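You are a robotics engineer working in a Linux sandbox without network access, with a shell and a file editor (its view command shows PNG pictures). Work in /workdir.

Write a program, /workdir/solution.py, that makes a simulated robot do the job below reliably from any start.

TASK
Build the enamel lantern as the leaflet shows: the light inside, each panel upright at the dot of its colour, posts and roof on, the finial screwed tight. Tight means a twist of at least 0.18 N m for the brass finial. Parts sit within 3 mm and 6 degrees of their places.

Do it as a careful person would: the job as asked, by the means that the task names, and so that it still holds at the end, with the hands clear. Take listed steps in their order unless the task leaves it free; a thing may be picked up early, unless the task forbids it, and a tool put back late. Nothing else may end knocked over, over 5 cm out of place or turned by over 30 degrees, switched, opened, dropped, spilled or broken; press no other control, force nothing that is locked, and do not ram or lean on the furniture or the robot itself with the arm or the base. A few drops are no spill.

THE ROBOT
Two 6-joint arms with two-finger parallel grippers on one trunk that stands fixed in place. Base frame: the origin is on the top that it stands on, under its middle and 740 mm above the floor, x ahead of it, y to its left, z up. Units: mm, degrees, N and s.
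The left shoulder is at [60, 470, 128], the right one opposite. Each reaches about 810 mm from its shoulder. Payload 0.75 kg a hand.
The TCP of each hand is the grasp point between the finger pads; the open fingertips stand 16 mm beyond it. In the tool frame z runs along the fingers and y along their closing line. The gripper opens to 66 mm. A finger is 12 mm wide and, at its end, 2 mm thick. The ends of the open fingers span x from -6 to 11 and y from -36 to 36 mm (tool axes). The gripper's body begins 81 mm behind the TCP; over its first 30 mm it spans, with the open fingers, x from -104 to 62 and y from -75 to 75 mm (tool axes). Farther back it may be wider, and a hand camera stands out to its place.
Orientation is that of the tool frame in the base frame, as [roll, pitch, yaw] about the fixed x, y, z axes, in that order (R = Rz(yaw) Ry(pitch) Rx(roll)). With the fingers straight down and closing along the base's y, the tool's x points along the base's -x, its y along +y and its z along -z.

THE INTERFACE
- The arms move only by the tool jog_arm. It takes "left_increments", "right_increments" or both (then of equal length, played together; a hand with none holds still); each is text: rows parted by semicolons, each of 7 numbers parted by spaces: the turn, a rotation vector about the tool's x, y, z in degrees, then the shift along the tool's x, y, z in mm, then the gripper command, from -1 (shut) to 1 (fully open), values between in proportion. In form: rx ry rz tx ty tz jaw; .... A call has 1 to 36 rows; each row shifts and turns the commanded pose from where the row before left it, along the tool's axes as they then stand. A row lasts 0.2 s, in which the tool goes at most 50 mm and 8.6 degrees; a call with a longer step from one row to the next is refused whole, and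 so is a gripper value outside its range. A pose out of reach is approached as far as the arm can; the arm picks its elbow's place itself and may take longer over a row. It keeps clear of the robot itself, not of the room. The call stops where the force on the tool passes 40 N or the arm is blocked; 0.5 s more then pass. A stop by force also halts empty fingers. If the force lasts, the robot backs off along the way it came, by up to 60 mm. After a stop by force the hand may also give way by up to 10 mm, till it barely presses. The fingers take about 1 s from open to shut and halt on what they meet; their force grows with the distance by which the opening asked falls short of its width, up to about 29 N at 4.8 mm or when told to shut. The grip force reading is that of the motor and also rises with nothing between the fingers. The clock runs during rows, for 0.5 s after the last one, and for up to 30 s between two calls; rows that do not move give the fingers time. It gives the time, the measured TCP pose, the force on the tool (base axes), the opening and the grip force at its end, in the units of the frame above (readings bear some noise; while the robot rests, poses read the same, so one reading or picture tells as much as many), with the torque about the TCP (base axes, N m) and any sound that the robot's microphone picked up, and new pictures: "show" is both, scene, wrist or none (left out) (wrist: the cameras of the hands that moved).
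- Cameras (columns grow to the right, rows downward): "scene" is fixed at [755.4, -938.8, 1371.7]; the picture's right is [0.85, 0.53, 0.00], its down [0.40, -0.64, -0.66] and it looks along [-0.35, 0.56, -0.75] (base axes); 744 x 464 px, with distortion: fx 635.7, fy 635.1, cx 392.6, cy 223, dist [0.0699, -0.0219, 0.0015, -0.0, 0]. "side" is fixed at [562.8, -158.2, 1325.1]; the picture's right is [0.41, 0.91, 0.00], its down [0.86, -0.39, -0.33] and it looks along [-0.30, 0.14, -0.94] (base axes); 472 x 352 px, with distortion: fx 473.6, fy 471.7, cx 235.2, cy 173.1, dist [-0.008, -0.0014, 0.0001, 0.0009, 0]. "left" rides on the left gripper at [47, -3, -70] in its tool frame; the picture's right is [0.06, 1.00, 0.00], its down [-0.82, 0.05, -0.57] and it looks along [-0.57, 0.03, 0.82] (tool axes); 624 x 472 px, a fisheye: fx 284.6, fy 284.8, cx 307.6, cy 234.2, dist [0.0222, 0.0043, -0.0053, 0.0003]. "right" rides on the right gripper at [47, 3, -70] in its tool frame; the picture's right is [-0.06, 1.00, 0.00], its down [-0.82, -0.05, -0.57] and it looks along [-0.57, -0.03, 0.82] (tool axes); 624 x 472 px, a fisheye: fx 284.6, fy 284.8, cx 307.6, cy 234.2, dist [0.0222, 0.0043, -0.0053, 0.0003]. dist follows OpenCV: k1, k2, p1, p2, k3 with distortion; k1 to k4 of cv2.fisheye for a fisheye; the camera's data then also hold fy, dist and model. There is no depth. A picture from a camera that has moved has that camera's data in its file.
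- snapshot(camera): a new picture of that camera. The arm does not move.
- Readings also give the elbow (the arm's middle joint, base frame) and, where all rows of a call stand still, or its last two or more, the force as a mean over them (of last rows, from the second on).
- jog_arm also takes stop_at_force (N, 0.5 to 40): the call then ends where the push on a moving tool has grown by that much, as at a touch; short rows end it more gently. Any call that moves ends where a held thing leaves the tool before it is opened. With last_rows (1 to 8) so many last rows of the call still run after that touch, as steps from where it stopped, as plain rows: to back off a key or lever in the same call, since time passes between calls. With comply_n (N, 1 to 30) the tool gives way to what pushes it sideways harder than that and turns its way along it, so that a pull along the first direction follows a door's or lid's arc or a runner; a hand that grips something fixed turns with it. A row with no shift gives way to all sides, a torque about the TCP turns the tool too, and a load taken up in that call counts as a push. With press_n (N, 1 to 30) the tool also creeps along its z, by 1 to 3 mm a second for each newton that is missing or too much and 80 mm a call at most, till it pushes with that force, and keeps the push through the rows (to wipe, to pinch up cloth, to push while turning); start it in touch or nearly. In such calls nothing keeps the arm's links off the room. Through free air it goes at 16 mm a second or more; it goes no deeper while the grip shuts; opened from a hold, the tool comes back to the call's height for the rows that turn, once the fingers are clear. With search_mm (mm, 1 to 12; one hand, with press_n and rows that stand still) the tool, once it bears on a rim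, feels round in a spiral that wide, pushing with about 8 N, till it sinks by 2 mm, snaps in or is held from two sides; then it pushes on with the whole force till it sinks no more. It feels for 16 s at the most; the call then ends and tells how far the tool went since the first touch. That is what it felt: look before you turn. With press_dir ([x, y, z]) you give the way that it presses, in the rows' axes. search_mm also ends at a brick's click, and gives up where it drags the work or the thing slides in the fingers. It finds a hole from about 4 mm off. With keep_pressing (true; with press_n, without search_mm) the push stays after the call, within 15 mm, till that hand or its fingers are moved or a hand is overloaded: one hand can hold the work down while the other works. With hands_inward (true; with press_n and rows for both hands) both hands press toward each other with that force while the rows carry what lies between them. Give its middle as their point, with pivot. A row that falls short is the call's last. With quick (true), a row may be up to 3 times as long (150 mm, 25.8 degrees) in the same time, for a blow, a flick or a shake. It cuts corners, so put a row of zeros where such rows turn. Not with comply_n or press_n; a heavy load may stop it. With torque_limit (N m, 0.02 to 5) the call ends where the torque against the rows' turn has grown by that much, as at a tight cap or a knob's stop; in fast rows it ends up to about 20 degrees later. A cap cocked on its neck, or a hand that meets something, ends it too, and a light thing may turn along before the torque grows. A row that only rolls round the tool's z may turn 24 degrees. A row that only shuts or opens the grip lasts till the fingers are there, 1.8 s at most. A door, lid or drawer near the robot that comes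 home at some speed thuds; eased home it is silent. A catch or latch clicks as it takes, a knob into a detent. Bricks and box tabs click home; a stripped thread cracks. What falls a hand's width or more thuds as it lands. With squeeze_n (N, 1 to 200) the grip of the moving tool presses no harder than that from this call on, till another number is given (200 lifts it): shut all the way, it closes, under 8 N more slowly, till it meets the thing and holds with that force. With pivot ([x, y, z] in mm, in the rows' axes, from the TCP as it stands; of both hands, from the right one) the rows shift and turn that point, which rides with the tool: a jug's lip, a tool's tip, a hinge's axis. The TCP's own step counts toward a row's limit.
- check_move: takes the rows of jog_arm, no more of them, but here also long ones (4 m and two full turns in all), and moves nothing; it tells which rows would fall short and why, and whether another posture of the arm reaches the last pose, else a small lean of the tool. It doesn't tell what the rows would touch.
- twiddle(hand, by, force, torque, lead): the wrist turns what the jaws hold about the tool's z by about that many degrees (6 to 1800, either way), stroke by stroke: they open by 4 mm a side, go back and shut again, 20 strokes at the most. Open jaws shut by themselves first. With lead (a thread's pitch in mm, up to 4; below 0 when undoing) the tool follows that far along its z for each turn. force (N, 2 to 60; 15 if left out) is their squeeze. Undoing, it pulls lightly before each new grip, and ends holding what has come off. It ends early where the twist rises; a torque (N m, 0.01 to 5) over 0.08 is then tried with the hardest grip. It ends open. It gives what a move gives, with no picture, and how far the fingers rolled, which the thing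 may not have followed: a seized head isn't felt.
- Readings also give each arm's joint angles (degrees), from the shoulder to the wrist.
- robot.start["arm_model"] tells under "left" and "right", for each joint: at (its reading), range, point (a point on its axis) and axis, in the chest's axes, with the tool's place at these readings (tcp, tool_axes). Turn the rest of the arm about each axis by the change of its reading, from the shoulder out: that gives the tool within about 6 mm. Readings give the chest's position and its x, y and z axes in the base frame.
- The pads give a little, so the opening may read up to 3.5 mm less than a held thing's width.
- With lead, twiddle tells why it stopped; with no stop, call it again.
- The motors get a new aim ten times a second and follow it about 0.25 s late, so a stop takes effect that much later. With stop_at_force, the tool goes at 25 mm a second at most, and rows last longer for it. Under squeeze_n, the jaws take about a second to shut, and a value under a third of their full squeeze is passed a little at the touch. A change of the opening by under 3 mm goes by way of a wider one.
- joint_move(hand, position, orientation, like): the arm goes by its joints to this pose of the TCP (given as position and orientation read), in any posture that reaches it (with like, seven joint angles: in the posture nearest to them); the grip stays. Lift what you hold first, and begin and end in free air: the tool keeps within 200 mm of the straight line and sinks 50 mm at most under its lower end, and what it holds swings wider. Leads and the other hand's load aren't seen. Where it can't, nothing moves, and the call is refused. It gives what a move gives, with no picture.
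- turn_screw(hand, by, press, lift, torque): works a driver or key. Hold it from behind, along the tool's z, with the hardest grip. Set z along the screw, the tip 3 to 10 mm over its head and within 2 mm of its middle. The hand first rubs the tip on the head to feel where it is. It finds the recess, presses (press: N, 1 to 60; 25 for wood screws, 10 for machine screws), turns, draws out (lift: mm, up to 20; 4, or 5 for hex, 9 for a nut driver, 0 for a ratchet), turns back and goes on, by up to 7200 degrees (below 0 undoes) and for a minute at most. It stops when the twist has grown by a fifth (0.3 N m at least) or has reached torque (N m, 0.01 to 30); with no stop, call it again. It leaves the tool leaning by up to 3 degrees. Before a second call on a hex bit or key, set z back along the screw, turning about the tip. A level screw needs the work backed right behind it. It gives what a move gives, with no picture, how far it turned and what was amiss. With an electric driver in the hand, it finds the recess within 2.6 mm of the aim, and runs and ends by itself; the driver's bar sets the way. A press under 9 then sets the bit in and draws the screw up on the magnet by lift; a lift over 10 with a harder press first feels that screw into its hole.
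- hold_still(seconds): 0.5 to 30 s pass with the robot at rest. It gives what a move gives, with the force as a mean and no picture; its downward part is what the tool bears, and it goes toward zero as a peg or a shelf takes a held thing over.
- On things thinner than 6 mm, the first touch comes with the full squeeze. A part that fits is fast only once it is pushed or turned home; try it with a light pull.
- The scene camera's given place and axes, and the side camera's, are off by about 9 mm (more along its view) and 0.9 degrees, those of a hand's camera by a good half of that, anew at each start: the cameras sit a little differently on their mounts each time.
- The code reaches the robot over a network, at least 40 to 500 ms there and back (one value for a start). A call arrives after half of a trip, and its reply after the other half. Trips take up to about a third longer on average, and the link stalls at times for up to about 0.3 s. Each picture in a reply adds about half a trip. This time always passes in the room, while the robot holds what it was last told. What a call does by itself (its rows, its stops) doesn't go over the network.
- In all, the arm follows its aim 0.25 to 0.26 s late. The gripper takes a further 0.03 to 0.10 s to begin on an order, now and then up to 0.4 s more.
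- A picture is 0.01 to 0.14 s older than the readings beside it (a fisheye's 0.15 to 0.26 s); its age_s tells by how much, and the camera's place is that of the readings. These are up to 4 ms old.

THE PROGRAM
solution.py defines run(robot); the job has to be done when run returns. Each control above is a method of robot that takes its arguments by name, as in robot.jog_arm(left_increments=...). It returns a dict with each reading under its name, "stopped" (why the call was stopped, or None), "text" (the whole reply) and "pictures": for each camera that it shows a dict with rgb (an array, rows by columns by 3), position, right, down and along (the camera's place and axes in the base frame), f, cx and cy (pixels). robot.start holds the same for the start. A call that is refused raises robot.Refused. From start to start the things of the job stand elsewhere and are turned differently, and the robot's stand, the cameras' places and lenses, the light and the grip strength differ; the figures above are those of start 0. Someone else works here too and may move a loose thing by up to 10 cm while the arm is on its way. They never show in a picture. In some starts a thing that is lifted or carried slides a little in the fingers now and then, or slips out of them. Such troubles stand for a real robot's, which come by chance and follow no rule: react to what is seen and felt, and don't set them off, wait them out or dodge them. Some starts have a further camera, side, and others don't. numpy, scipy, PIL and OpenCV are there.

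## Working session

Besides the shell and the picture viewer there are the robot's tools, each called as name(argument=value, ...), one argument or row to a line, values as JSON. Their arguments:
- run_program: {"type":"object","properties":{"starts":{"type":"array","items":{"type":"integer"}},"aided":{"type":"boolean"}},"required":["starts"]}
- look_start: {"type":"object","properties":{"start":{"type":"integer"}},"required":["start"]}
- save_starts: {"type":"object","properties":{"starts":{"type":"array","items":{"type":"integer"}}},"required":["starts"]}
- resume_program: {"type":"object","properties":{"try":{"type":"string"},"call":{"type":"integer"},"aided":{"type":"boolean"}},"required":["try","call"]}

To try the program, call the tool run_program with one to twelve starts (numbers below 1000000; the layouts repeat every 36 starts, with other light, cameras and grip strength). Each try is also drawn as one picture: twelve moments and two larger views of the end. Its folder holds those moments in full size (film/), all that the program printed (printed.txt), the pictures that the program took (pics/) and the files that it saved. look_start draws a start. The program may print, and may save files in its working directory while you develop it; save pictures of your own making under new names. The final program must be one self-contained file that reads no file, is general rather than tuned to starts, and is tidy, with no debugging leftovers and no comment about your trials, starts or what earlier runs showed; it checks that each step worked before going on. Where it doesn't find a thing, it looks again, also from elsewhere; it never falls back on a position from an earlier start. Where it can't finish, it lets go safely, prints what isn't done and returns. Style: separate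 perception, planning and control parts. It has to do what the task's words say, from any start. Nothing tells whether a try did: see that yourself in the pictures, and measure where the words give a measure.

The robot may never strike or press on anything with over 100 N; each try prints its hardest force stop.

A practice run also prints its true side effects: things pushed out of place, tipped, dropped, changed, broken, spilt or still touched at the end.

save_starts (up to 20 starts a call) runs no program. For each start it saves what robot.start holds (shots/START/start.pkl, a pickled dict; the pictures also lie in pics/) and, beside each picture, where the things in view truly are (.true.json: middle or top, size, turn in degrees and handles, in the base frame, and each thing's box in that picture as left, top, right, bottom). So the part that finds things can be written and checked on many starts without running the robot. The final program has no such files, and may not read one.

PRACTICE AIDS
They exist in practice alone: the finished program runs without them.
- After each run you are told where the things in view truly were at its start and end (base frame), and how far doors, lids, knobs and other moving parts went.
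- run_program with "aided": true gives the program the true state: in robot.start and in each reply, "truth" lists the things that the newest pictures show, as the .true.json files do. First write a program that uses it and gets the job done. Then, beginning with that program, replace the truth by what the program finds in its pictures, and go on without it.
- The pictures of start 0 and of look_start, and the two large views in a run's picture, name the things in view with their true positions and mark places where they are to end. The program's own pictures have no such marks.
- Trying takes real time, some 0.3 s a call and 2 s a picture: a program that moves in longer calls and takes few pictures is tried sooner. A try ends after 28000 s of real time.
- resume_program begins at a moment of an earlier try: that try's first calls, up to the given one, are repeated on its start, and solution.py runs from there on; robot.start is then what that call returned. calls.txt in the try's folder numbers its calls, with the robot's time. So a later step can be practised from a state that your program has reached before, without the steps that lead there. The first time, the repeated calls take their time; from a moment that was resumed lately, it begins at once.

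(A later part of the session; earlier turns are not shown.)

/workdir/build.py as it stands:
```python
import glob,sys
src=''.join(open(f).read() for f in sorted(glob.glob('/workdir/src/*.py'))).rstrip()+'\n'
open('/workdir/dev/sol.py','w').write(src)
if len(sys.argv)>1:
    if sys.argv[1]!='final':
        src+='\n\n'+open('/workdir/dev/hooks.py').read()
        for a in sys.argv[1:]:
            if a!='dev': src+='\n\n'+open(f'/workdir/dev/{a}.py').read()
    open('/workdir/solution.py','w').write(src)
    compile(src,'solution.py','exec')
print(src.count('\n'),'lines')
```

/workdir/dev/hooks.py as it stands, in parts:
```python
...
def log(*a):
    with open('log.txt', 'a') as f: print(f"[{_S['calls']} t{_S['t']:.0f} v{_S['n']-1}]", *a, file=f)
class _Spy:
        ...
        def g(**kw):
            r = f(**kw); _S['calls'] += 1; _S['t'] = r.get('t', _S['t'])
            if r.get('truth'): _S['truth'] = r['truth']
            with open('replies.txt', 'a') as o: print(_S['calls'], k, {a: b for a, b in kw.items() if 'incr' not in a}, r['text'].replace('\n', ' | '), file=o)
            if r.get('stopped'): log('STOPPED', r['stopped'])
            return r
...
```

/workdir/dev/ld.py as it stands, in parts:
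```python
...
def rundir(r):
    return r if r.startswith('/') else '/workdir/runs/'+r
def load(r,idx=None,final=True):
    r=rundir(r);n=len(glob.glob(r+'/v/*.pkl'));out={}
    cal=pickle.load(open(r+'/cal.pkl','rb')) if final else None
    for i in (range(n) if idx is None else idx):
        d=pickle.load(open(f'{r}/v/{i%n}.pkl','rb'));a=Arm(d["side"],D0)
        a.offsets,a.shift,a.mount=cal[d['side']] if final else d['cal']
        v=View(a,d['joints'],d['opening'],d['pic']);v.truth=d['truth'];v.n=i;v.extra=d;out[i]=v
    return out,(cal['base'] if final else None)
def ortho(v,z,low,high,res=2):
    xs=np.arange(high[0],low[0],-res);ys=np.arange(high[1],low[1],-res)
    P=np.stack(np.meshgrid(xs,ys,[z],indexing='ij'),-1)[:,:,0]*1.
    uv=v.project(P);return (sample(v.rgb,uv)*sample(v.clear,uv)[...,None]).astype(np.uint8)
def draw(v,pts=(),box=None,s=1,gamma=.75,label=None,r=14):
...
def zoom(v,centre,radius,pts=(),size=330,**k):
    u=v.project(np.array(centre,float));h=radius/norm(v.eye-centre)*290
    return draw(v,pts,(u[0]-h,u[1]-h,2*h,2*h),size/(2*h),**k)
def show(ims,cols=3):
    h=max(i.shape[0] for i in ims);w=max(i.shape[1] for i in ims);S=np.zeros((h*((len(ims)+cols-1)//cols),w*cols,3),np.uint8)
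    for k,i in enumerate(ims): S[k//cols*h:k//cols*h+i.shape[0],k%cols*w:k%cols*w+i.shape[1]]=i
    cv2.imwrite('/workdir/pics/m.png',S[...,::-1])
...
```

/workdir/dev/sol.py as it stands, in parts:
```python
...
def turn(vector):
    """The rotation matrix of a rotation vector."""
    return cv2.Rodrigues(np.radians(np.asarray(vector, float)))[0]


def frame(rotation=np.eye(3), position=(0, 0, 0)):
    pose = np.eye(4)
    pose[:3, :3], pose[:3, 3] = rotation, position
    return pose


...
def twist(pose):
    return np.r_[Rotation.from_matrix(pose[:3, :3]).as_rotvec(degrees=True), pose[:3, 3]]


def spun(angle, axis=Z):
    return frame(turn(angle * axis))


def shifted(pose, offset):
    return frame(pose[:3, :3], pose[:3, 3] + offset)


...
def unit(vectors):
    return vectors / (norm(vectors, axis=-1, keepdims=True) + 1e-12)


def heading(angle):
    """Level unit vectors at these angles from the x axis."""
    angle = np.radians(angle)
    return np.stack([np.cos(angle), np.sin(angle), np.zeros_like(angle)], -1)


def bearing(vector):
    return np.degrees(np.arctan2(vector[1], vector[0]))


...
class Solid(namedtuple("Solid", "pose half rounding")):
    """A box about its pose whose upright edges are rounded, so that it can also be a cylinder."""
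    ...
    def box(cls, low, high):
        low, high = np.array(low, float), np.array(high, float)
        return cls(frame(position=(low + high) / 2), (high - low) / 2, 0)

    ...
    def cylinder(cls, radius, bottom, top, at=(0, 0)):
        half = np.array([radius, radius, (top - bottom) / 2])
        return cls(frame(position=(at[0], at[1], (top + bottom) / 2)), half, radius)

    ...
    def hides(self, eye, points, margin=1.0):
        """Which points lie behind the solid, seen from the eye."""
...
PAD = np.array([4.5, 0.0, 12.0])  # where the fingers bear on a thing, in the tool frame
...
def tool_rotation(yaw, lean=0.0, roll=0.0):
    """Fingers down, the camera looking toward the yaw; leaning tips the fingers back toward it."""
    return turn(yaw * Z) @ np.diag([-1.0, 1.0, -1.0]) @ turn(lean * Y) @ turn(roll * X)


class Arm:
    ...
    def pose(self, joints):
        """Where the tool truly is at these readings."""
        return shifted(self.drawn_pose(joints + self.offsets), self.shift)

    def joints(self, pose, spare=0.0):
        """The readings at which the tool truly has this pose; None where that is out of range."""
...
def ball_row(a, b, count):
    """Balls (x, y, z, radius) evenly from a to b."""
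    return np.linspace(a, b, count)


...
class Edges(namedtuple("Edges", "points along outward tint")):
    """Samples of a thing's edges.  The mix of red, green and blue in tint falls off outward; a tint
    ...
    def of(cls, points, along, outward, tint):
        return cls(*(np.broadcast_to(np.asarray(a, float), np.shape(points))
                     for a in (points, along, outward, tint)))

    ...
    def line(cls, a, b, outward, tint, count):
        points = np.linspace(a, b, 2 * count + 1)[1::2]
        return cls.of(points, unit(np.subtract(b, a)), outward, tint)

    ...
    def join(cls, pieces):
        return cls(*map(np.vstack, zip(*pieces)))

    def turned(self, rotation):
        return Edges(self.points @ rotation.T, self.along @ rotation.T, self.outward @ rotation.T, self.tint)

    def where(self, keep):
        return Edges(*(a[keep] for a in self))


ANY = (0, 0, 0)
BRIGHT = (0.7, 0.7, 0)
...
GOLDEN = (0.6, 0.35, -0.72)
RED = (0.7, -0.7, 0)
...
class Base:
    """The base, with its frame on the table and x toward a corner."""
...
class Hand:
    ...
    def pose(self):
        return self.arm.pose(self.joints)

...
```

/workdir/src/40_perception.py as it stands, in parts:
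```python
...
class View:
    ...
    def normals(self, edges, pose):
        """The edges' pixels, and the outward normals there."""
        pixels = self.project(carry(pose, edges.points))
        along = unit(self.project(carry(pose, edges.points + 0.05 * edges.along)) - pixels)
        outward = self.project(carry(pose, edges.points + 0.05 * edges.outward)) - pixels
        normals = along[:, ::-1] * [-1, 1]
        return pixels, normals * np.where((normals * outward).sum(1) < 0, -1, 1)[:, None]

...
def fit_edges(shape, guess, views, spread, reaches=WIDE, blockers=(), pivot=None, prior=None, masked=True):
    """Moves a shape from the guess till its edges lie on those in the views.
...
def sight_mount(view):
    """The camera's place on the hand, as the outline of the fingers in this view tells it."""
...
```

```bash
cd /workdir; cat dev/x1.py; cat dev/t14.py dev/t18.py; ls runs; cat runs/010_start28/log.txt; cat summ2.py; ls runs/010_start28
```

```text
def run(robot):
    t0=_tm.time()
    job=Job(_Spy(robot));e=job.calibrate();save_cal(job)
    log('cal',e,twist(job.base_pose),_tm.time()-t0)
    for h in job.hands.values(): log(h.arm.offsets,h.arm.shift,twist(h.arm.mount))
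    L,R=job.hands['left'],job.hands['right']
    TR=robot.start['truth']
    for h,target in((L,(150,265,50)),(R,(180,-250,50))):
        ro=job.router(h);o=look_options(ro,np.array(target,float),320,leans=(-20,0,20),rolls=(-20,0,20))
        o.sort(key=lambda q:abs(q-h.joints).max())
        ps=spread_out(o,[(h.arm.pose(q)@h.arm.mount)[:3,3] for q in o],4)
        for q in tour(h.joints,ps):
            v=h.travel(ro,q,look=True);log('over',h.side,v.eye,h.joints-q);TR=TR+h.reply['truth']
        job.park(h)
    def pos(n): return [np.array(t['centre'],float) for t in TR if n in t['name']]
    room=[TABLE,*FIXTURES,*[s.moved(job.base_pose) for s in job.base.solids],Solid.box((20,-320,0),(230,-150,128)),Solid.box((20,175,0),(120,335,120)),Solid.box((100,120,0),(380,400,58)),Solid.box((220,-400,0),(370,-70,52))]
    for h,target,d,n in((R,pos('finial')[0],150,3),(R,pos('light')[0],160,4),(R,max(pos('panel'),key=lambda p:p[0]+p[1]*.1)+[0,0,10],190,3),(L,np.array([95,255,60.]),190,3),(L,pos('roof')[0],200,4)):
        if h is L and d==190: job.park(R)
        ro=Router(h.arm,room,66);o=look_options(ro,target,d,leans=(-45,-25,0,20),rolls=(-30,0,30))
        o.sort(key=lambda q:(h.arm.pose(q)@h.arm.mount)[2,3])
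        ps=spread_out(o,[(h.arm.pose(q)@h.arm.mount)[:3,3] for q in o],n)
        for q in ps:
            v=h.travel(ro,q,look=True);log('close',target,v.eye,h.joints-q)
    job.park(L)
    ro=Router(R.arm,room,66);T=frame(tool_rotation(0),(260,-90,230));R.travel(ro,R.arm.joints(T))
    lo=Router(L.arm,room,66)
    for yaw in(0,-60,90):
        R.play(R.paced([R.joints,R.arm.joints(frame(tool_rotation(yaw),(260,-90,230)))]))
        v=L.travel(lo,L.arm.joints(look_pose(L.arm,np.array([290,-90,330.]),tool_rotation(-90,-62),300,6)),look=True);log('grip',v.n)
        _pk.dump(R.pose,open(f'tool{v.n}.pkl','wb'))
    log('end',_tm.time()-t0)
from shapes0 import *
V,b=load('010_start28');W,b2=load('010_start5');ims=[]
dv=b[:3,3]-(180,-25,0);dw=b2[:3,3]-(174,-13,0)
def lying(c,yaw,mid): return frame(turn(yaw*Z)@turn(90*Y),c)@frame(position=(0,0,-mid))
def out(make,g,items,mid,rad,sel):
    for k in sel:
        P,v,_=items[k];ims.append(zoom(v,carry(P,mid*Z),rad,[(E(make(g),P,v),(255,0,255))],size=260,r=12))
def best(shape,poses,views,spread): return max((fit_edges(shape,p,views,spread,(12,9,7,5,4,3,2)) for p in poses),key=lambda f:f.share).pose
def at(d,x,y,z,yaw=0): return frame(turn(yaw*Z),d+(x,y,z))
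mk=lambda g:Lathe([(0,0),(g[0],0),(g[0],g[1]),(g[2],g[3]),(g[2],g[4]),(g[5],g[6]),(g[7],g[8]),(g[9],g[10]),(g[11],g[12]),(g[13],g[14]),(0,g[14]+.3)],GOLDEN)
g=[11.3,3.5,13.4,6.5,16.5,10.7,20,6,23,8.3,28.5,5,35,1.5,38.5]
ws=[W[i] for i in(22,23,24)];sp=[20,20,1,5,5,5]
cs=[[best(mk(g),[lying(dw+(339,-132,13),y,19.5) for y in range(0,360,20)],ws,sp),ws],[at(dv,337,-192,0),[V[22],V[23],V[24]]]]
g,it=learn(mk,g,[1.5]*15,cs,sp)
mk=lambda g:Lathe([(0,0),(g[0],0),(g[0],g[1]),(g[2],g[1]+.1),(g[3],g[4]),(g[5],g[6]),(g[7],g[8]),(0,g[8]+.01)],BRIGHT,[(g[9],g[8],(0,1),(-1,0),BRIGHT),(g[0],g[1],(1,0),(0,-1),(.5,.3,-.8))])
g=[19.4,8,19,18.8,31,17.5,34,8,37,4.4]
vs=[V[i] for i in(25,26,27,28)];ws=[W[i] for i in(25,26,27,28)]
cs=[[best(mk(g),[lying(dv+(265,-357,19),y,18.5) for y in range(0,360,20)],vs,sp),vs],[best(mk(g),[frame(turn(25*heading(y)),dw+(304,-334,25))@frame(position=(0,0,-18.5)) for y in range(0,360,30)],ws,sp),ws]]
g,it=learn(mk,g,[1.5]*10,cs,sp);out(mk,g,it,19,34,[0,2])
mk=lambda g:Lathe([(0,0),(g[0],0),(g[0],g[1]),(g[2],g[3]),(0,g[3])],RED,[(g[0],g[4],(1,0),(0,-1),(0,1,0)),(g[0],g[5],(1,0),(0,1),(0,1,0))])
g=[8,104,7,105,5,14]
cs=[[at(d,x,y,10),[U[i] for i in(32,33,34)]] for U,d in((V,dv),(W,dw)) for x,y in((95,195),(95,255),(95,315))]
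g,it=learn(mk,g,[1,1,1,1,2,2],cs,[.2,.2,.1,5,5,.2]);out(mk,g,it,52,65,[3,4])
mk=lambda g:Panel(g);g=[23,3,114,19.5,53.5,2.8]
cs=[[at(dv,200,-190,10,90),[V[29],V[30],V[31]]],[at(dv,200,-280,10,90),[V[29],V[30],V[31]]],[at(dw,203,-189,10,90),[W[29],W[30],W[31]]]]
g,it=learn(mk,g,[1,1,.3,1,1,1],cs,[.5,.5,2,5,5,.3]);out(mk,g,it,57,65,[0,2,7])
mk=Roof;g=[13,14.4,18.7,24.5,31.6,1.3,81,10,17,46,4.6,36,8]
cs=[[at(dv,239,251,10,81),[V[i] for i in(35,36,37,38)]],[at(dw,204,224,10,87),[W[i] for i in(35,36,37,38)]]]
g,it=learn(mk,g,[3]*13,cs,[.2,.2,3,5,5,.1]);out(mk,g,it,25,95,[0,2,5]);print(dv,dw)
show(ims,5)
from ld import *
ims=[]
for r,ids in(('010_start28',(39,40)),):
  V,b=load(r)
  for i in sorted(int(f.split('tool')[1][:-4]) for f in glob.glob(rundir(r)+'/tool*.pkl')):
    v=V[i];T=pickle.load(open(rundir(r)+f'/tool{i}.pkl','rb'));k=len(ims)
    a=np.arange(-150,100,.6);z=np.arange(-220,30,.6);A,Zz=np.meshgrid(a,z)
    P=np.stack([A,0*A,Zz],-1) if k<2 else np.stack([0*A,A+25,Zz],-1)
    im=(255*(sample(v.rgb,v.project(carry(T,P)))/255.)**.5).astype(np.uint8)
    for t in range(-150,100,25): cv2.line(im,(int((t+150)/.6),0),(int((t+150)/.6),999),(255,0,0) if t else (0,255,0),1)
    for t in range(-200,30,25): cv2.line(im,(0,int((t+220)/.6)),(999,int((t+220)/.6)),(255,0,0) if t else (0,255,0),1)
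    print(carry(inv(T),v.eye));ims.append(im)
show(ims,3)
003_start11
004_start11
005_start11
005_start3
006_start11
006_start20
006_start3
007_start22
007_start29
007_start4
008_start25
009_start16
009_start24
009_start3
009_start7
010_start24
010_start28
010_start5
[14 t51 v13] cal [3.2  2.21 3.49 2.08 2.58 1.88 0.99 1.74 0.82 0.84 9.7  5.74] [  0.     0.    25.37 176.65 -25.1   -0.  ] 61.715259313583374
[14 t51 v13] [-0.84 -0.43 -0.23  1.38  2.21  0.19] [ 0.06 -0.17 -1.35] [-27.1  -27.69  90.2   44.16   9.66 -64.74]
[14 t51 v13] [ 1.35  0.12  0.13 -1.26 -1.67 -4.29] [-0.06  0.17 -0.2 ] [-27.76 -25.72  84.14  43.56  -1.02 -72.38]
[15 t57 v14] over left [148.55 252.04 374.05] [-0.02 -0.65 -0.39  0.08  0.73  0.58]
[16 t61 v15] over left [ -8.16 228.64 317.37] [-0.11  0.76  0.81 -0.77 -0.73 -0.5 ]
[17 t65 v16] over left [292.4  325.88 327.48] [-1.05  0.27  0.35  1.41  0.36 -0.64]
[18 t68 v17] over left [139.27 480.69 284.92] [-1.74 -1.36  0.68  0.72 -0.48 -1.74]
[20 t74 v18] over right [ 339.63 -222.42  324.47] [ 0.16  1.57 -1.16 -0.46  0.59 -0.46]
[21 t77 v19] over right [ 200.04 -408.29  328.65] [-0.97 -1.09  0.6   0.64 -0.46 -0.75]
[22 t80 v20] over right [  26.83 -302.81  322.48] [ 0.31  1.07  0.25 -0.23  0.55 -0.04]
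[23 t84 v21] over right [129.76 -98.   329.54] [-0.97  0.25 -0.81  0.91  0.58 -0.48]
[25 t91 v22] close [ 337. -192.   20.] [ 404.4  -249.02  136.78] [ 0.11  0.99 -0.5   0.16  0.99 -0.11]
[26 t96 v23] close [ 337. -192.   20.] [ 285.96 -159.45  155.16] [ 0.74  0.12  0.35 -1.01 -0.73  1.27]
[27 t100 v24] close [ 337. -192.   20.] [ 307.07 -242.72  161.26] [-0.45 -0.24 -0.24  0.59  0.67 -0.29]
[28 t104 v25] close [ 265. -357.   19.] [ 203.85 -427.56  144.74] [-0.14  0.7   0.46  1.45 -0.57 -1.49]
[29 t108 v26] close [ 265. -357.   19.] [ 234.52 -302.42  164.28] [ 0.76  0.2   0.16 -1.05  0.03  0.86]
[30 t116 v27] close [ 265. -357.   19.] [ 320.35 -392.59  166.77] [-1.22  0.33 -0.44  0.7   0.28 -0.89]
[31 t119 v28] close [ 265. -357.   19.] [ 261.57 -418.69  169.69] [ 0.43 -1.04  0.21 -0.38  0.03  0.03]
[32 t123 v29] close [ 200. -190.   77.] [ 381.52 -194.68  125.82] [ 0.1   1.14 -0.24  0.01  0.04  0.12]
[33 t129 v30] close [ 200. -190.   77.] [ 108.77 -205.8   243.3 ] [ 0.51  0.44 -0.22 -0.64  0.37  0.67]
[34 t134 v31] close [ 200. -190.   77.] [244.31 -84.32 225.99] [-0.69  0.27  0.11  0.33  0.45 -0.4 ]
[36 t143 v32] close [ 95. 255.  60.] [224.6  171.89 170.8 ] [ 0.33  0.08 -0.15 -0.29  0.65  0.64]
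[37 t149 v33] close [ 95. 255.  60.] [ 35.05 217.95 236.23] [ 0.5  -1.14  0.72 -1.07 -0.53  0.52]
[38 t154 v34] close [ 95. 255.  60.] [178.21 328.37 211.58] [-0.32  0.73  0.37  0.27  0.47 -0.32]
[39 t157 v35] close [239. 251.  34.] [244.13 413.73 148.54] [-0.29 -0.09  0.48  0.72  0.18 -0.4 ]
[40 t161 v36] close [239. 251.  34.] [221.7  127.35 187.89] [ 0.46  0.62 -0.32 -1.01  0.26  0.78]
[41 t167 v37] close [239. 251.  34.] [404.38 244.26 147.66] [-0.46  0.5  -0.5   0.66  0.27 -0.46]
[42 t172 v38] close [239. 251.  34.] [ 90.46 247.48 171.28] [ 0.98 -0.99  0.49 -1.19  0.15  1.19]
[46 t184 v39] grip 39
[48 t188 v40] grip 40
[50 t194 v41] grip 41
[50 t194 v41] end 220.16759324073792
import json,glob,pickle,numpy as np
def truth(s):
    th={}
    for f in glob.glob(f'shots/{s}/pics/*.true.json'):
        for t in json.load(open(f))['things']:
            th[(t['name'],tuple(t['centre']))]=t
    return list(th.values())
if __name__=='__main__':
  for s in range(36):
    T=truth(s)
    def g(n): return [t for t in T if n in t['name']]
    o=f'{s:2d} '
    for n in ['base','roof','finial','light']:
        x=g(n)
        o+=f"{n[0]}:"+(' '.join(str(int(v)) for v in x[0]['centre']+[x[0]['yaw'],x[0]['tilt']]) if x else '-')+' | '
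    p=sorted(g('panel'),key=lambda t:t['centre']); q=sorted(g('post'),key=lambda t:t['centre'])
    o+=f"{len(p)} {p[0]['centre'][:2]} {p[0]['yaw']} {len(q)} {q[0]['centre'][:2]} {q[0]['yaw']}"
    others=[t['name'] for t in T if not any(k in t['name'] for k in ['base','roof','finial','light','panel','post'])]
    print(o,others)
cal.pkl
calls.txt
film
film.png
log.txt
pics
printed.txt
replies.txt
solution.py
tool39.pkl
tool40.pkl
tool41.pkl
v
```

View /workdir/start0/pics/000_scene.png

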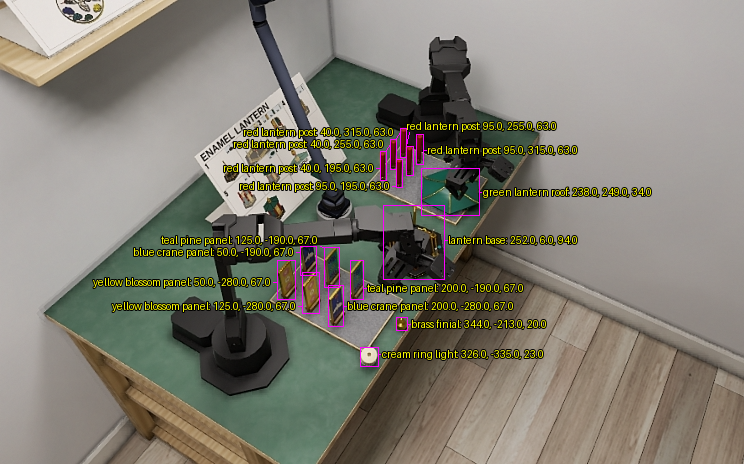

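```bash
cd /workdir/dev; cat > t20.py <<'E'
from ld import *
ims=[]
for r in ('010_start28','010_start5','010_start24'):
  V,b=load(r)
  print(r,open(rundir(r)+'/log.txt').readline())
  for side in('right','left'):
    vs=[v for v in V.values() if v.arm.side==side][:8]
    for v in vs:
        f=sight_mount(v);g=fit_edges(Base(),b,[v],[2,2,2,5,5,5])
        print(side,v.n,round(v.opening,1),v.joints.round(0),'mount',twist(inv(v.arm.mount)@f.pose),round(f.share,2),'| base',twist(inv(b)@g.pose),round(g.share,2))
E
python3 t20.py
```

```text
010_start28 [14 t51 v13] cal [3.2  2.21 3.49 2.08 2.58 1.88 0.99 1.74 0.82 0.84 9.7  5.74] [  0.     0.    25.37 176.65 -25.1   -0.  ] 61.715259313583374

right 0 66.1 [39. -0. 83.  0. 98. 38.] mount [-0.03 -0.16 -0.08 -0.44 -0.19  0.24] 0.93 | base [ 0.03 -0.26  0.04  2.94  0.79  3.97] 0.9
right 2 66.1 [60. -4. 94. 17. 80. 28.] mount [-0.04 -0.18 -0.08 -0.42 -0.18  0.24] 0.9 | base [-0.07 -0.08 -0.07  0.01  0.83  0.38] 0.92
right 3 66.1 [ 88.  -2.  92.  -6.  71. 120.] mount [-0.05 -0.16 -0.08 -0.44 -0.2   0.24] 0.91 | base [-0.06 -0.02 -0.03 -0.3  -0.23 -0.5 ] 0.9
right 4 66.1 [ 79.  29.  42.   5. 108. 111.] mount [-0.05 -0.17 -0.06 -0.41 -0.2   0.23] 0.85 | base [-0.21 -0.3   0.03  0.02 -0.11 -0.25] 0.88
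right 5 66.1 [  69.   32.   36.   -5.  110. -112.] mount [-0.06 -0.15 -0.07 -0.44 -0.22  0.23] 0.85 | base [-0.11 -0.06  0.08  0.4  -0.14  0.1 ] 0.9
right 6 66.1 [  86.    8.   76.  -21.   81. -124.] mount [-0.02 -0.12 -0.08 -0.47 -0.14  0.19] 0.91 | base [-0.03 -0.23  0.02 -0.06 -0.25 -0.15] 0.88
right 7 66.1 [  60.   -1.   90.    6.   71. -121.] mount [-0.03 -0.18 -0.08 -0.41 -0.19  0.25] 0.8 | base [ 0.03 -0.03 -0.04  0.1   0.23  0.48] 0.9
right 18 66.1 [  51.   12.   71.   -6.  116. -102.] mount [-0.01 -0.08 -0.1  -0.57 -0.16  0.18] 0.79 | base [ 0.62  0.44 -0.18  0.64  2.81 -4.78] 0.83
left 1 66.3 [ 61.  23.  50.   0. 109.  61.] mount [ 0.07 -0.06 -0.07  0.12 -0.23  0.19] 0.91 | base [ 0.23  0.31  0.03 -0.36  0.28 -0.49] 0.91
left 8 66.3 [ 63.  19.  61.  -1. 101. -57.] mount [ 0.06 -0.07 -0.09  0.14 -0.24  0.23] 0.92 | base [ 0.02  0.01  0.01 -0.06  0.28  0.15] 0.89
left 9 66.3 [ 86.  -5.  97. -25.  65. -93.] mount [-0.03 -0.06 -0.14  0.04 -0.37  0.21] 0.88 | base [ 0.04  0.04 -0.02  0.02 -0.31  0.3 ] 0.86
left 10 66.3 [ 57.  34.  43.  32. 114.  42.] mount [ 0.08 -0.11 -0.06  0.21 -0.23  0.21] 0.83 | base [-0.04  0.04  0.03 -0.05 -0.11 -0.19] 0.9
left 11 66.3 [ 81.  29.  43.   4. 110.  52.] mount [ 0.04 -0.04 -0.08  0.1  -0.26  0.2 ] 0.85 | base [-0.06  0.01  0.03  0.01  0.08 -0.01] 0.9
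left 12 66.3 [57. 11. 77. 32. 87. 62.] mount [ 0.05 -0.13 -0.09  0.21 -0.25  0.22] 0.91 | base [ 0.04  0.05 -0.02 -0.09 -0.17 -0.03] 0.87
left 13 66.3 [68. -2. 94. 23. 65. 96.] mount [-0.   -0.13 -0.1   0.21 -0.31  0.22] 0.92 | base [-0.   -0.01 -0.04  0.16  0.22 -0.21] 0.9
left 14 66.3 [ 47. -31. 108.  20.  97. 115.] mount [-0.04 -0.07 -0.12  0.05 -0.36  0.22] 0.76 | base [ 0.97  0.98 -0.4  -0.7   4.62  3.12] 0.93
010_start5 [14 t52 v13] cal [ 2.61  0.92  3.01  1.95  3.9  15.55  1.79  0.67  1.47  0.73  1.72  1.32] [ -0.    -0.    27.26 168.22 -11.32  -0.  ] 62.83912205696106

right 0 65.8 [51. 10. 80.  0. 92. 50.] mount [-0.01  0.01  0.05 -0.27  0.04 -0.24] 0.91 | base [ 0.    0.1  -0.06  1.22 -0.15  3.26] 0.9
right 2 65.8 [62. -2. 92. 17. 79. 30.] mount [-0.03  0.    0.05 -0.27  0.03 -0.24] 0.88 | base [-0.19  0.09 -0.14  0.11  0.26  0.79] 0.92
right 3 65.8 [ 79.  33.  37.   5. 110. 111.] mount [-0.03  0.02  0.03 -0.31  0.04 -0.26] 0.89 | base [-0.06 -0.1   0.05 -0.08  0.03 -0.19] 0.88
right 4 65.8 [ 87.  -2.  91.  -5.  69. 120.] mount [-0.04  0.01  0.02 -0.3   0.03 -0.27] 0.9 | base [-0.01 -0.05 -0.07 -0.7  -0.17 -0.82] 0.88
right 5 65.8 [ 57.  29.  48.  17. 118. -26.] mount [ 0.01  0.04  0.02 -0.34  0.08 -0.28] 0.83 | base [-0.02 -0.13  0.07  0.19 -0.04  0.39] 0.87
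right 6 65.8 [  70.   26.   48.   -6.  104. -112.] mount [-0.04 -0.01  0.03 -0.26  0.04 -0.28] 0.83 | base [-0.18 -0.05  0.1   0.15 -0.06  0.  ] 0.93
right 7 65.8 [  85.    6.   80.  -21.   80. -124.] mount [-0.03  0.01  0.02 -0.3   0.08 -0.34] 0.87 | base [-0.05 -0.08 -0.04  0.04 -0.15 -0.15] 0.85
right 18 65.8 [  50.    9.   77.   -7.  116. -103.] mount [ 0.05  0.01  0.02 -0.3   0.15 -0.29] 0.77 | base [-0.97  0.65 -0.36  0.19 -0.33 -2.35] 0.93
left 1 66.1 [53. 22. 62.  0. 97. 53.] mount [ 0.03  0.    0.02  0.17 -0.13  0.14] 0.94 | base [-0.15 -0.02 -0.15  0.5  -1.72  1.38] 0.94
left 8 66.1 [52. 10. 78. 20. 96. -7.] mount [ 0.01  0.05  0.03  0.13 -0.14  0.13] 0.9 | base [-0.06 -0.02  0.06 -0.24 -0.41  0.21] 0.91
left 9 66.1 [ 87.  -3.  94. -25.  67. -93.] mount [-0.01 -0.02  0.01  0.16 -0.17  0.13] 0.91 | base [0.01 0.02 0.02 0.1  0.01 0.1 ] 0.88
left 10 66.1 [  64.    5.   83.    5.   72. -118.] mount [ 0.02 -0.02  0.    0.16 -0.14  0.14] 0.87 | base [-0.02 -0.07  0.06  0.15 -0.25  0.06] 0.88
left 11 66.1 [ 72.  34.  33.  -6. 114. -80.] mount [ 0.02  0.   -0.    0.13 -0.14  0.16] 0.9 | base [ 0.03 -0.06 -0.01 -0.08  0.04 -0.07] 0.92
left 12 66.1 [ 82.  27.  46.   4. 110.  53.] mount [-0.01  0.04  0.01  0.09 -0.16  0.13] 0.95 | base [-0.07 -0.09 -0.06 -0.1   0.3  -0.17] 0.89
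left 13 66.1 [ 70.  -3.  94.  22.  65. 100.] mount [-0.03  0.19  0.05 -0.09 -0.14  0.03] 0.93 | base [-0.   -0.04 -0.04  0.16  0.21 -0.2 ] 0.89
left 14 66.1 [ 88. -20. 100.  -0.  97. 116.] mount [ 0.03 -0.02 -0.03  0.16 -0.15  0.15] 0.77 | base [-0.07 -0.49  0.15  2.11 -0.8  -0.2 ] 0.91
010_start24 [16 t56 v15] cal [ 1.69  1.02  0.61  1.7   2.81  1.09 49.86 11.87  8.71  9.66  2.47  2.65] [  0.    -0.    21.05 264.92  24.87  -0.  ] 69.66743588447571

right 0 66.0 [52. 16. 70.  0. 94. 52.] mount [ 0.02  0.06  0.05 -0.14 -0.22 -0.1 ] 0.88 | base [-0.16  0.15  0.05 -1.37 -0.61 -0.88] 0.82
right 2 66.0 [59.  4. 84. 22. 82. 61.] mount [-0.04  0.03  0.03 -0.15 -0.23 -0.15] 0.92 | base [ 0.06 -0.02 -0.    0.11  0.12 -0.56] 0.82
right 3 66.0 [ 77.   8.  81.  -1.  72. 108.] mount [-0.01  0.05  0.01 -0.16 -0.22 -0.14] 0.89 | base [-0.02 -0.02  0.05  0.18  0.    0.02] 0.8
right 4 66.0 [ 70.  35.  33.   4. 116.  42.] mount [ 0.03  0.02  0.07 -0.07 -0.17 -0.14] 0.89 | base [ 0.01  0.04  0.    0.07  0.13 -0.04] 0.82
right 5 66.0 [ 51.  26.  52.  20. 108.  -3.] mount [ 0.03 -0.04  0.06  0.02 -0.17 -0.15] 0.87 | base [-0.01  0.02 -0.04 -0.19 -0.4  -0.2 ] 0.79
right 6 66.0 [  80.   31.   44.  -25.  100. -107.] mount [ 0.03 -0.03  0.01 -0.01 -0.12 -0.27] 0.89 | base [ 0.04  0.2   0.07 -0.19 -0.    0.67] 0.86
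right 7 66.0 [  72.   -3.   95.  -18.   61. -106.] mount [-0.06  0.08  0.03 -0.18 -0.25 -0.17] 0.86 | base [ 0.02 -0.01 -0.08  0.07  0.13  0.07] 0.87
right 20 66.0 [  50.    9.   76.   -6.  117. -100.] mount [ 0.19  0.09 -0.02 -0.25  0.09 -0.19] 0.76 | base [-0.07 -0.63  0.37 -2.89 -5.06  6.51] 0.77
left 1 65.9 [52. 16. 72. -0. 94. 52.] mount [ 0.09  0.   -0.03 -0.14 -0.18 -0.25] 0.95 | base [ 0.13  0.09 -0.21 -0.36  1.41 -0.71] 0.85
left 8 65.9 [53. 11. 77. 19. 96. -5.] mount [ 0.03  0.01 -0.05 -0.16 -0.21 -0.27] 0.92 | base [ 0.01  0.01  0.02 -0.19  0.17  0.23] 0.84
left 9 65.9 [ 56.  15.  69.  21. 111.   4.] mount [ 0.06 -0.01 -0.02 -0.11 -0.19 -0.26] 0.87 | base [ 0.05  0.05 -0.03 -0.31 -0.12  0.29] 0.84
left 10 65.9 [ 52.  28.  50.  20. 104.  -3.] mount [ 0.07 -0.01 -0.07 -0.14 -0.18 -0.28] 0.9 | base [ 0.06 -0.01  0.03  0.32  0.22 -0.23] 0.88
left 11 65.9 [50. -5. 97. 28. 73. 80.] mount [ 0.04 -0.07 -0.03  0.02 -0.18 -0.31] 0.98 | base [ 0.04 -0.05 -0.01 -0.1   0.4  -0.46] 0.89
left 12 65.9 [ 75.  -3.  93.  -1.  69. 105.] mount [ 0.07 -0.07 -0.03 -0.   -0.15 -0.28] 0.94 | base [-0.07  0.08  0.02  0.05 -0.23 -0.11] 0.86
left 13 65.9 [ 70.  29.  43.   5. 108. 102.] mount [ 0.07 -0.07 -0.01  0.   -0.18 -0.27] 0.94 | base [-0.02  0.05 -0.1   0.15 -0.18 -0.06] 0.91
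left 14 65.9 [ 82.  -5.  97. -31.  78. -69.] mount [ 0.03 -0.03 -0.06 -0.09 -0.2  -0.29] 0.93 | base [ 0.01  0.14 -0.02 -0.17 -0.52  0.06] 0.88
```

```bash
cd /workdir/dev; cat > t21.py <<'E'
from ld import *
V,b=load('010_start28',range(14,22))
show([draw(V[i],s=.8,gamma=.85) for i in (14,15,16,18,19,21)],3)
E
python3 t21.py
```

```text
(no output)
```

View /workdir/pics/m.png

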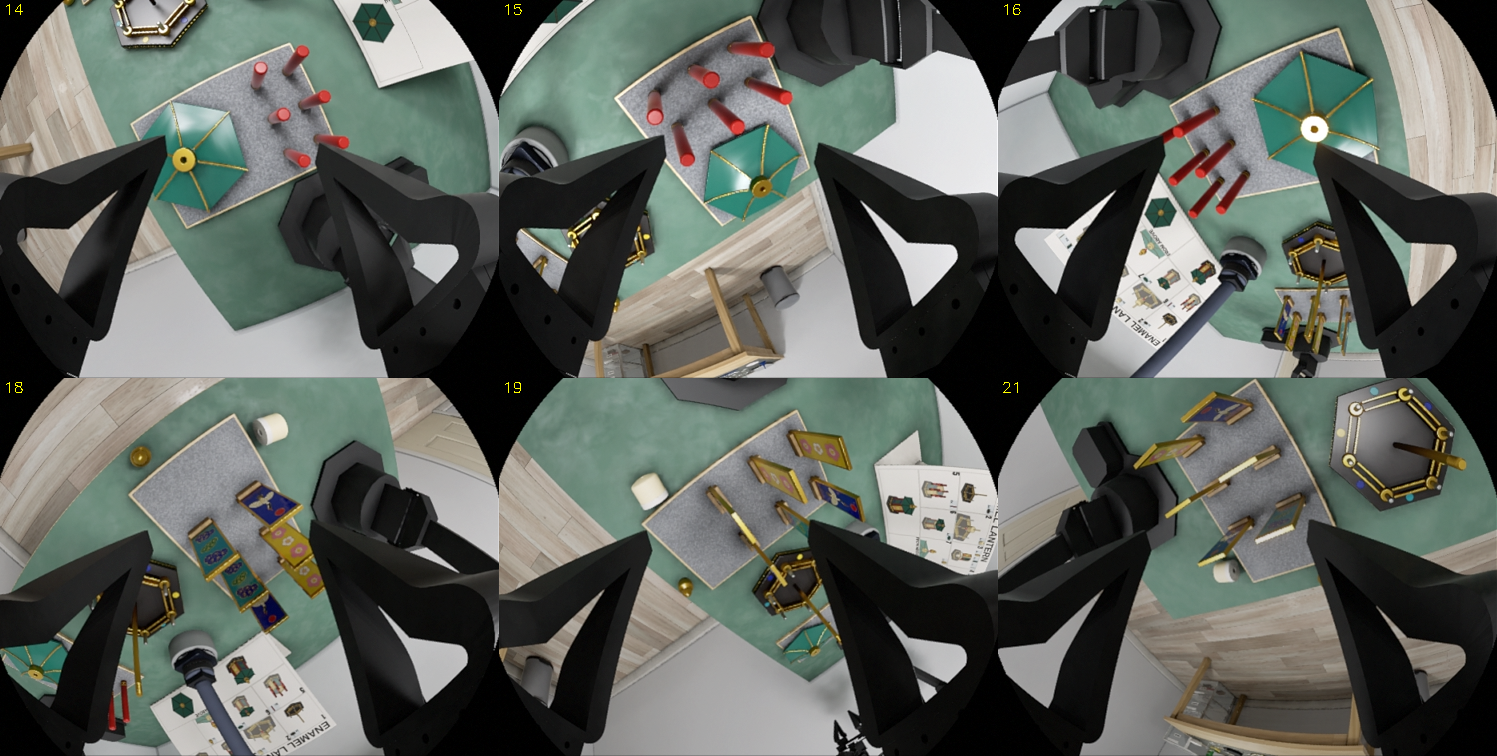

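```bash
cd /workdir/dev; cat > t21.py <<'E'
from ld import *
V,b=load('010_start28',range(22,39));W,b2=load('010_start5',range(22,39))
ims=[zoom(V[i],(262,-357,19),36,size=220,gamma=.9) for i in(25,26,27,28)]+[zoom(W[i],(298,-332,25),36,size=220,gamma=.9) for i in(25,26)]
ims+=[zoom(W[i],(333,-130,13),32,size=220,gamma=.9) for i in(22,23)]+[zoom(V[i],(197,-190,67),75,size=220,gamma=.9) for i in(29,30)]+[zoom(V[i],(92,255,62),75,size=220,gamma=.9) for i in(32,34)]
show(ims,6)
E
python3 t21.py
```

```text
(no output)
```

View /workdir/pics/m.png

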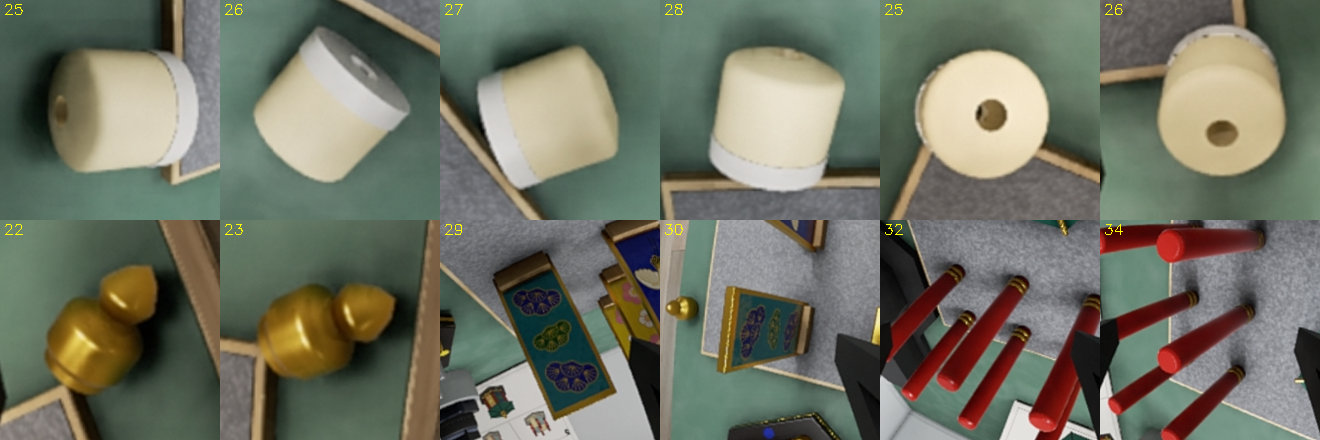

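```bash
cd /workdir; cat > src/35_parts.py <<'E'
def rings(radii, heights, count=8):
    return np.array([r * spoke + z * Z for r in radii for z in heights
                     for spoke in heading(np.arange(count) * 360 / count + z)])


def grid(xs, ys, zs):
    return np.array(list(itertools.product(xs, ys, zs)), float)


def grips(height, leans):
    """Tool poses in a part's frame that close along its y, across its axis at this height."""
    return [frame(rotation, height * Z - rotation @ PAD) for rotation in (tool_rotation(0, lean) for lean in leans)]


class Part:
    """A loose part.  Its frame lies in the middle of its bottom, with z up as it is to stand.

    marks are (colour, weight, points) that tell it from its surroundings, turns the angles about z
    that leave it the same, and slop the twist by which it may differ from one of its stances."""
    turns = range(0, 360, 15)
    slop = (0.7, 0.7, 0.1, 4, 4, 1.5)

    def __init__(self, solid):
        self.solids, self.middle, self.height = [solid], solid.pose[:3, 3], 2 * solid.half[2]

    def standing(self, yaws=(0,)):
        return [shifted(spun(yaw), level * Z) for level in (0, Tray.FLOOR) for yaw in yaws]

    def lying(self, radius, step):
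        return [shifted(spun(yaw) @ spun(90, Y), (level + radius) * Z) @ frame(position=-self.middle)
                for level in (0, Tray.FLOOR) for yaw in range(0, 360, step)]


class Lathe(Part):
    """A round part.  profile runs up its outside as (radius, height); each of its bands is a
    circle on it as (radius, height, normal, outward, tint), the directions as (radial, axial)."""
    profile, tint, bands = (), ANY, ()

    def __init__(self):
        self.profile = np.array(self.profile, float)
        super().__init__(Solid.cylinder(self.profile[:, 0].max(), 0, self.profile[-1, 1]))
        self.runs = np.diff(self.profile, axis=0)
        self.normals = unit(self.runs[:, ::-1] * [1, -1])

    def edges(self, eye):
        spokes = heading(bearing(eye) + np.arange(0, 360, 9))

        def facing(normal, radius, height):
            return normal[0] * (spokes @ eye - radius) + normal[1] * (eye[2] - height) > 0

        def circle(radius, height, outward, tint):
            return Edges.of(radius * spokes + height * Z, np.cross(Z, spokes),
                            outward[0] * spokes + outward[1] * Z, tint)

        pieces = []
        for k, (normal, corner) in enumerate(zip(self.normals, self.profile)):
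            cosine = (normal @ corner - normal[1] * eye[2]) / (normal[0] * norm(eye[:2]) + 1e-9)
            if abs(cosine) < 1:
                for spoke in heading(bearing(eye) + np.degrees(np.arccos(cosine)) * np.array([-1, 1])):
                    a, b, outward = (r * spoke + z * Z for r, z in (corner, self.profile[k + 1], normal))
                    pieces.append(Edges.line(a, b, outward, self.tint, int(norm(b - a) / 3) + 1))
            before = self.normals[k - 1]
            if k and self.runs[k] @ before < 0:
                folds = facing(normal, *corner) != facing(before, *corner)
                pieces.append(circle(*corner, normal + before, self.tint).where(folds))
        outline = Edges.join(pieces)
        rays = outline.points[:, None] + np.arange(-30, 31, 2)[:, None] * unit(outline.points - eye)[:, None]
        depth = np.interp(rays[..., 2], *self.profile.T[::-1], 0, 0) - norm(rays[..., :2], axis=2)
        return Edges.join([outline.where(depth.max(1) < 0.6), *(
            circle(radius, height, outward, tint).where(facing(normal, *(0.15 * norm(eye) * np.array(normal)
                                                                        + (radius, height))))
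            for radius, height, normal, outward, tint in self.bands)])


class Light(Lathe):
    name, width, tint = "light", 39.0, BRIGHT
    slop = (20, 20, 0.1, 4, 4, 4)
    profile = ((0, 0), (19.6, 0), (19.3, 32), (18, 34.3), (8.8, 37.6), (0, 37.61))
    bands = ((4.5, 37.6, (0, 1), (-1, 0), BRIGHT), (4.5, 0, (0, -1), (-1, 0), BRIGHT),
             (19.6, 8.2, (1, 0), (0, -1), (0.5, 0.3, -0.8)))

    def __init__(self):
        super().__init__()
        self.stances = self.standing() + self.lying(19.6, 30)
        self.marks = [("cream", 1, rings((16,), (14, 22, 31))), ("pale", 0.5, rings((17,), (2, 18, 31))),
                      ("pale", -0.7, np.vstack([rings((26,), (0, 19, 36)), rings((14,), (-7, 44))]))]
        self.balls = np.array([[0, 0, 19, 24.0]])
        self.grips = grips(20, (45, 40, 50, 0, -45))


class Finial(Lathe):
    name, width, tint = "finial", 26.5, GOLDEN
    slop = (20, 20, 0.1, 4, 4, 4)
    profile = ((0, 0), (11.2, 0), (11.2, 3), (13.25, 6.3), (13.25, 16), (11, 19.3), (6.2, 22.5), (8.4, 28.4),
               (5.2, 34.6), (1.4, 38.5), (0, 39))

    def __init__(self):
        super().__init__()
        self.stances = self.standing() + self.lying(13.25, 30)
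        self.marks = [("brass", 1, np.vstack([rings((10,), (3, 10, 16)), rings((4,), (27, 32), 6)])),
                      ("brass", -0.8, np.vstack([rings((18,), (3, 16)), rings((13,), (25, 35)), rings((8,), (-6,))]))]
        self.balls = np.array([[0, 0, 11, 15.0], [0, 0, 30, 9]])
        self.grips = grips(11, (0, 15, 30, 45, -15, -30, -45))


class Post(Lathe):
    name, width, tint = "post", 16.0, RED
    profile = ((0, 0), (7.9, 0), (7.9, 104), (6.9, 105), (0, 105))
    bands = ((7.9, 5, (1, 0), (0, -1), (0, 1, 0)), (7.9, 14, (1, 0), (0, 1), (0, 1, 0)))

    def __init__(self):
        super().__init__()
        self.stances = self.standing()
        self.marks = [("red", 1, rings((5,), (20, 45, 70, 90, 102), 4)),
                      ("red", -0.7, rings((13,), (20, 60, 100, 112), 6))]
        self.balls = ball_row((0, 0, 8, 8), (0, 0, 97, 8), 10)
        self.grips = grips(97, (0, 10, 20, 30, 40, -10, -20, -30, -40))


class Panel(Part):
    """A panel, with x through its faces."""
    name, width, turns = "panel", 46.0, (0, 180)
    slop = (0.7, 1.5, 5, 4, 4, 1.5)

    def __init__(self):
        super().__init__(Solid.box((-3, -23, 0), (3, 23, 114)))
        self.stances = self.standing(range(0, 180, 10))
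        self.enamel = grid([0], np.linspace(-17, 17, 9), np.linspace(22, 104, 18))
        self.marks = [("enamel", 0.7, grid([0], (-18, -6, 6, 18), (25, 50, 75, 100))),
                      ("brass", 1, np.vstack([grid([0], range(-20, 21, 5), [113]),
                                              grid([0], (-22, 22), (30, 60, 85, 105))])),
                      ("enamel", -0.8, np.vstack([grid([0], (-29, 29), (30, 60, 90, 110)),
                                                  grid((-10, 10), (-15, 0, 15), (115, 125))]))]
        self.balls = np.c_[grid([0], (-20, -7, 7, 20), np.linspace(3, 111, 9)), np.full(36, 3.5)]
        self.grips = grips(105, (0, 8, 15, 22, 40, -10, -20, -30))

    def edges(self, eye):
        half, axes = self.solids[0].half, np.eye(3)
        front = {(k, way): way * (eye - self.middle)[k] > half[k] for k in range(3) for way in (-1, 1)}
        pieces = []
        for (i, a), (j, b) in itertools.combinations(front, 2):
            if i != j and front[i, a] != front[j, b]:
                outward, along = a * axes[i] + b * axes[j], axes[3 - i - j] * half
                at = self.middle + outward * half
                pieces.append(Edges.line(at - along, at + along, outward, GOLDEN, int(norm(along) / 2) + 2))
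        if abs(eye[0]) > 0.25 * norm(eye - self.middle):
            face, side, end = self.middle + np.sign(eye[0]) * 2.4 * X, 20 * Y, 52.5 * Z
            pieces += [Edges.line(face + out - along, face + out + along, -out, GOLDEN, int(norm(along) / 4))
                       for out, along in ((side, end), (-side, end), (end, side), (-end, side))]
        return Edges.join(pieces)


class Roof(Part):
    """The roof, with x toward a corner."""
    name, width, turns = "roof", 34.0, range(0, 360, 60)
    slop = (1, 1, 4, 4, 4, 1.5)
    RIB = np.array([(90, 0, 12.8), (72, 0, 14.5), (54, 0, 18.8), (36, 0, 24.6), (22, 0, 31.7)])
    hub = Solid.cylinder(17, 20, 46)

    def __init__(self):
        super().__init__(Solid.cylinder(90, 0, 16))
        self.solids += [Solid.cylinder(55, 0, 24), self.hub]
        self.height = 46.0
        self.stances = self.standing(range(0, 60, 4))
        ribs = np.vstack([self.RIB @ turn(a * Z).T for a in self.turns])
        faces = np.vstack([self.RIB * [0.8, 1, 1] @ turn((a + 30) * Z).T for a in self.turns])
        self.marks = [("teal", 1, faces), ("brass", 0.6, ribs), ("brass", 0.3, rings((11,), (46,))),
                      ("teal", -0.5, 88 * heading(Base.SIDES) + 10 * Z)]
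        self.balls = np.c_[np.vstack([rings((84,), (8,), 24), rings((50,), (12,), 8)]), np.full(32, 8.0)]
        self.grips = grips(41, (0, 10, 20, 30, -10, -20, -30))

    def edges(self, eye):
        pieces = []
        for angle in self.turns:
            rib = self.RIB @ turn(angle * Z).T
            for a, b in zip(rib, rib[1:]):
                side = unit(np.cross(b - a, eye - a))
                if unit(eye - a) @ unit(np.cross(heading(angle + 90), b - a)) > 0.15:
                    pieces += [Edges.line(a + 1.3 * way, b + 1.3 * way, way, GOLDEN, 4) for way in (side, -side)]
            if eye[2] > 0.4 * norm(eye):
                pieces.append(Edges.line((81.2, -40, 10), (81.2, 40, 10), X, ANY, 12).turned(turn((angle + 30) * Z)))
        top = [Edges.circle(46 * Z, 17, ANY, 30), Edges.circle(46 * Z, 4.65, BRIGHT, 12, -1)]
        if not pieces:
            return Edges.join(top)
        low = Edges.join(pieces)
        return Edges.join([low.where(~self.hub.hides(eye, low.points)), *top])


class Tray:
    FLOOR = 10.0


LIGHT, FINIAL, POST, PANEL, ROOF = Light(), Finial(), Post(), Panel(), Roof()


E
cd dev; cat > t22.py <<'E'
from ld import *
ims=[]
for r,ids in(('010_start28',(18,19,21)),('010_start5',(18,19,20))):
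    V,b=load(r,ids);print(twist(b))
    for i in ids: ims.append(ortho(V[i],14,(-30,-380),(380,-80),1))
show(ims,6)
E
cd ..; python3 build.py; cd dev; python3 t22.py
```

```text
1159 lines
[ -0.    -0.    25.4  176.96 -24.94  -0.  ]
[ -0.    -0.    27.09 166.47 -11.16  -0.  ]
```

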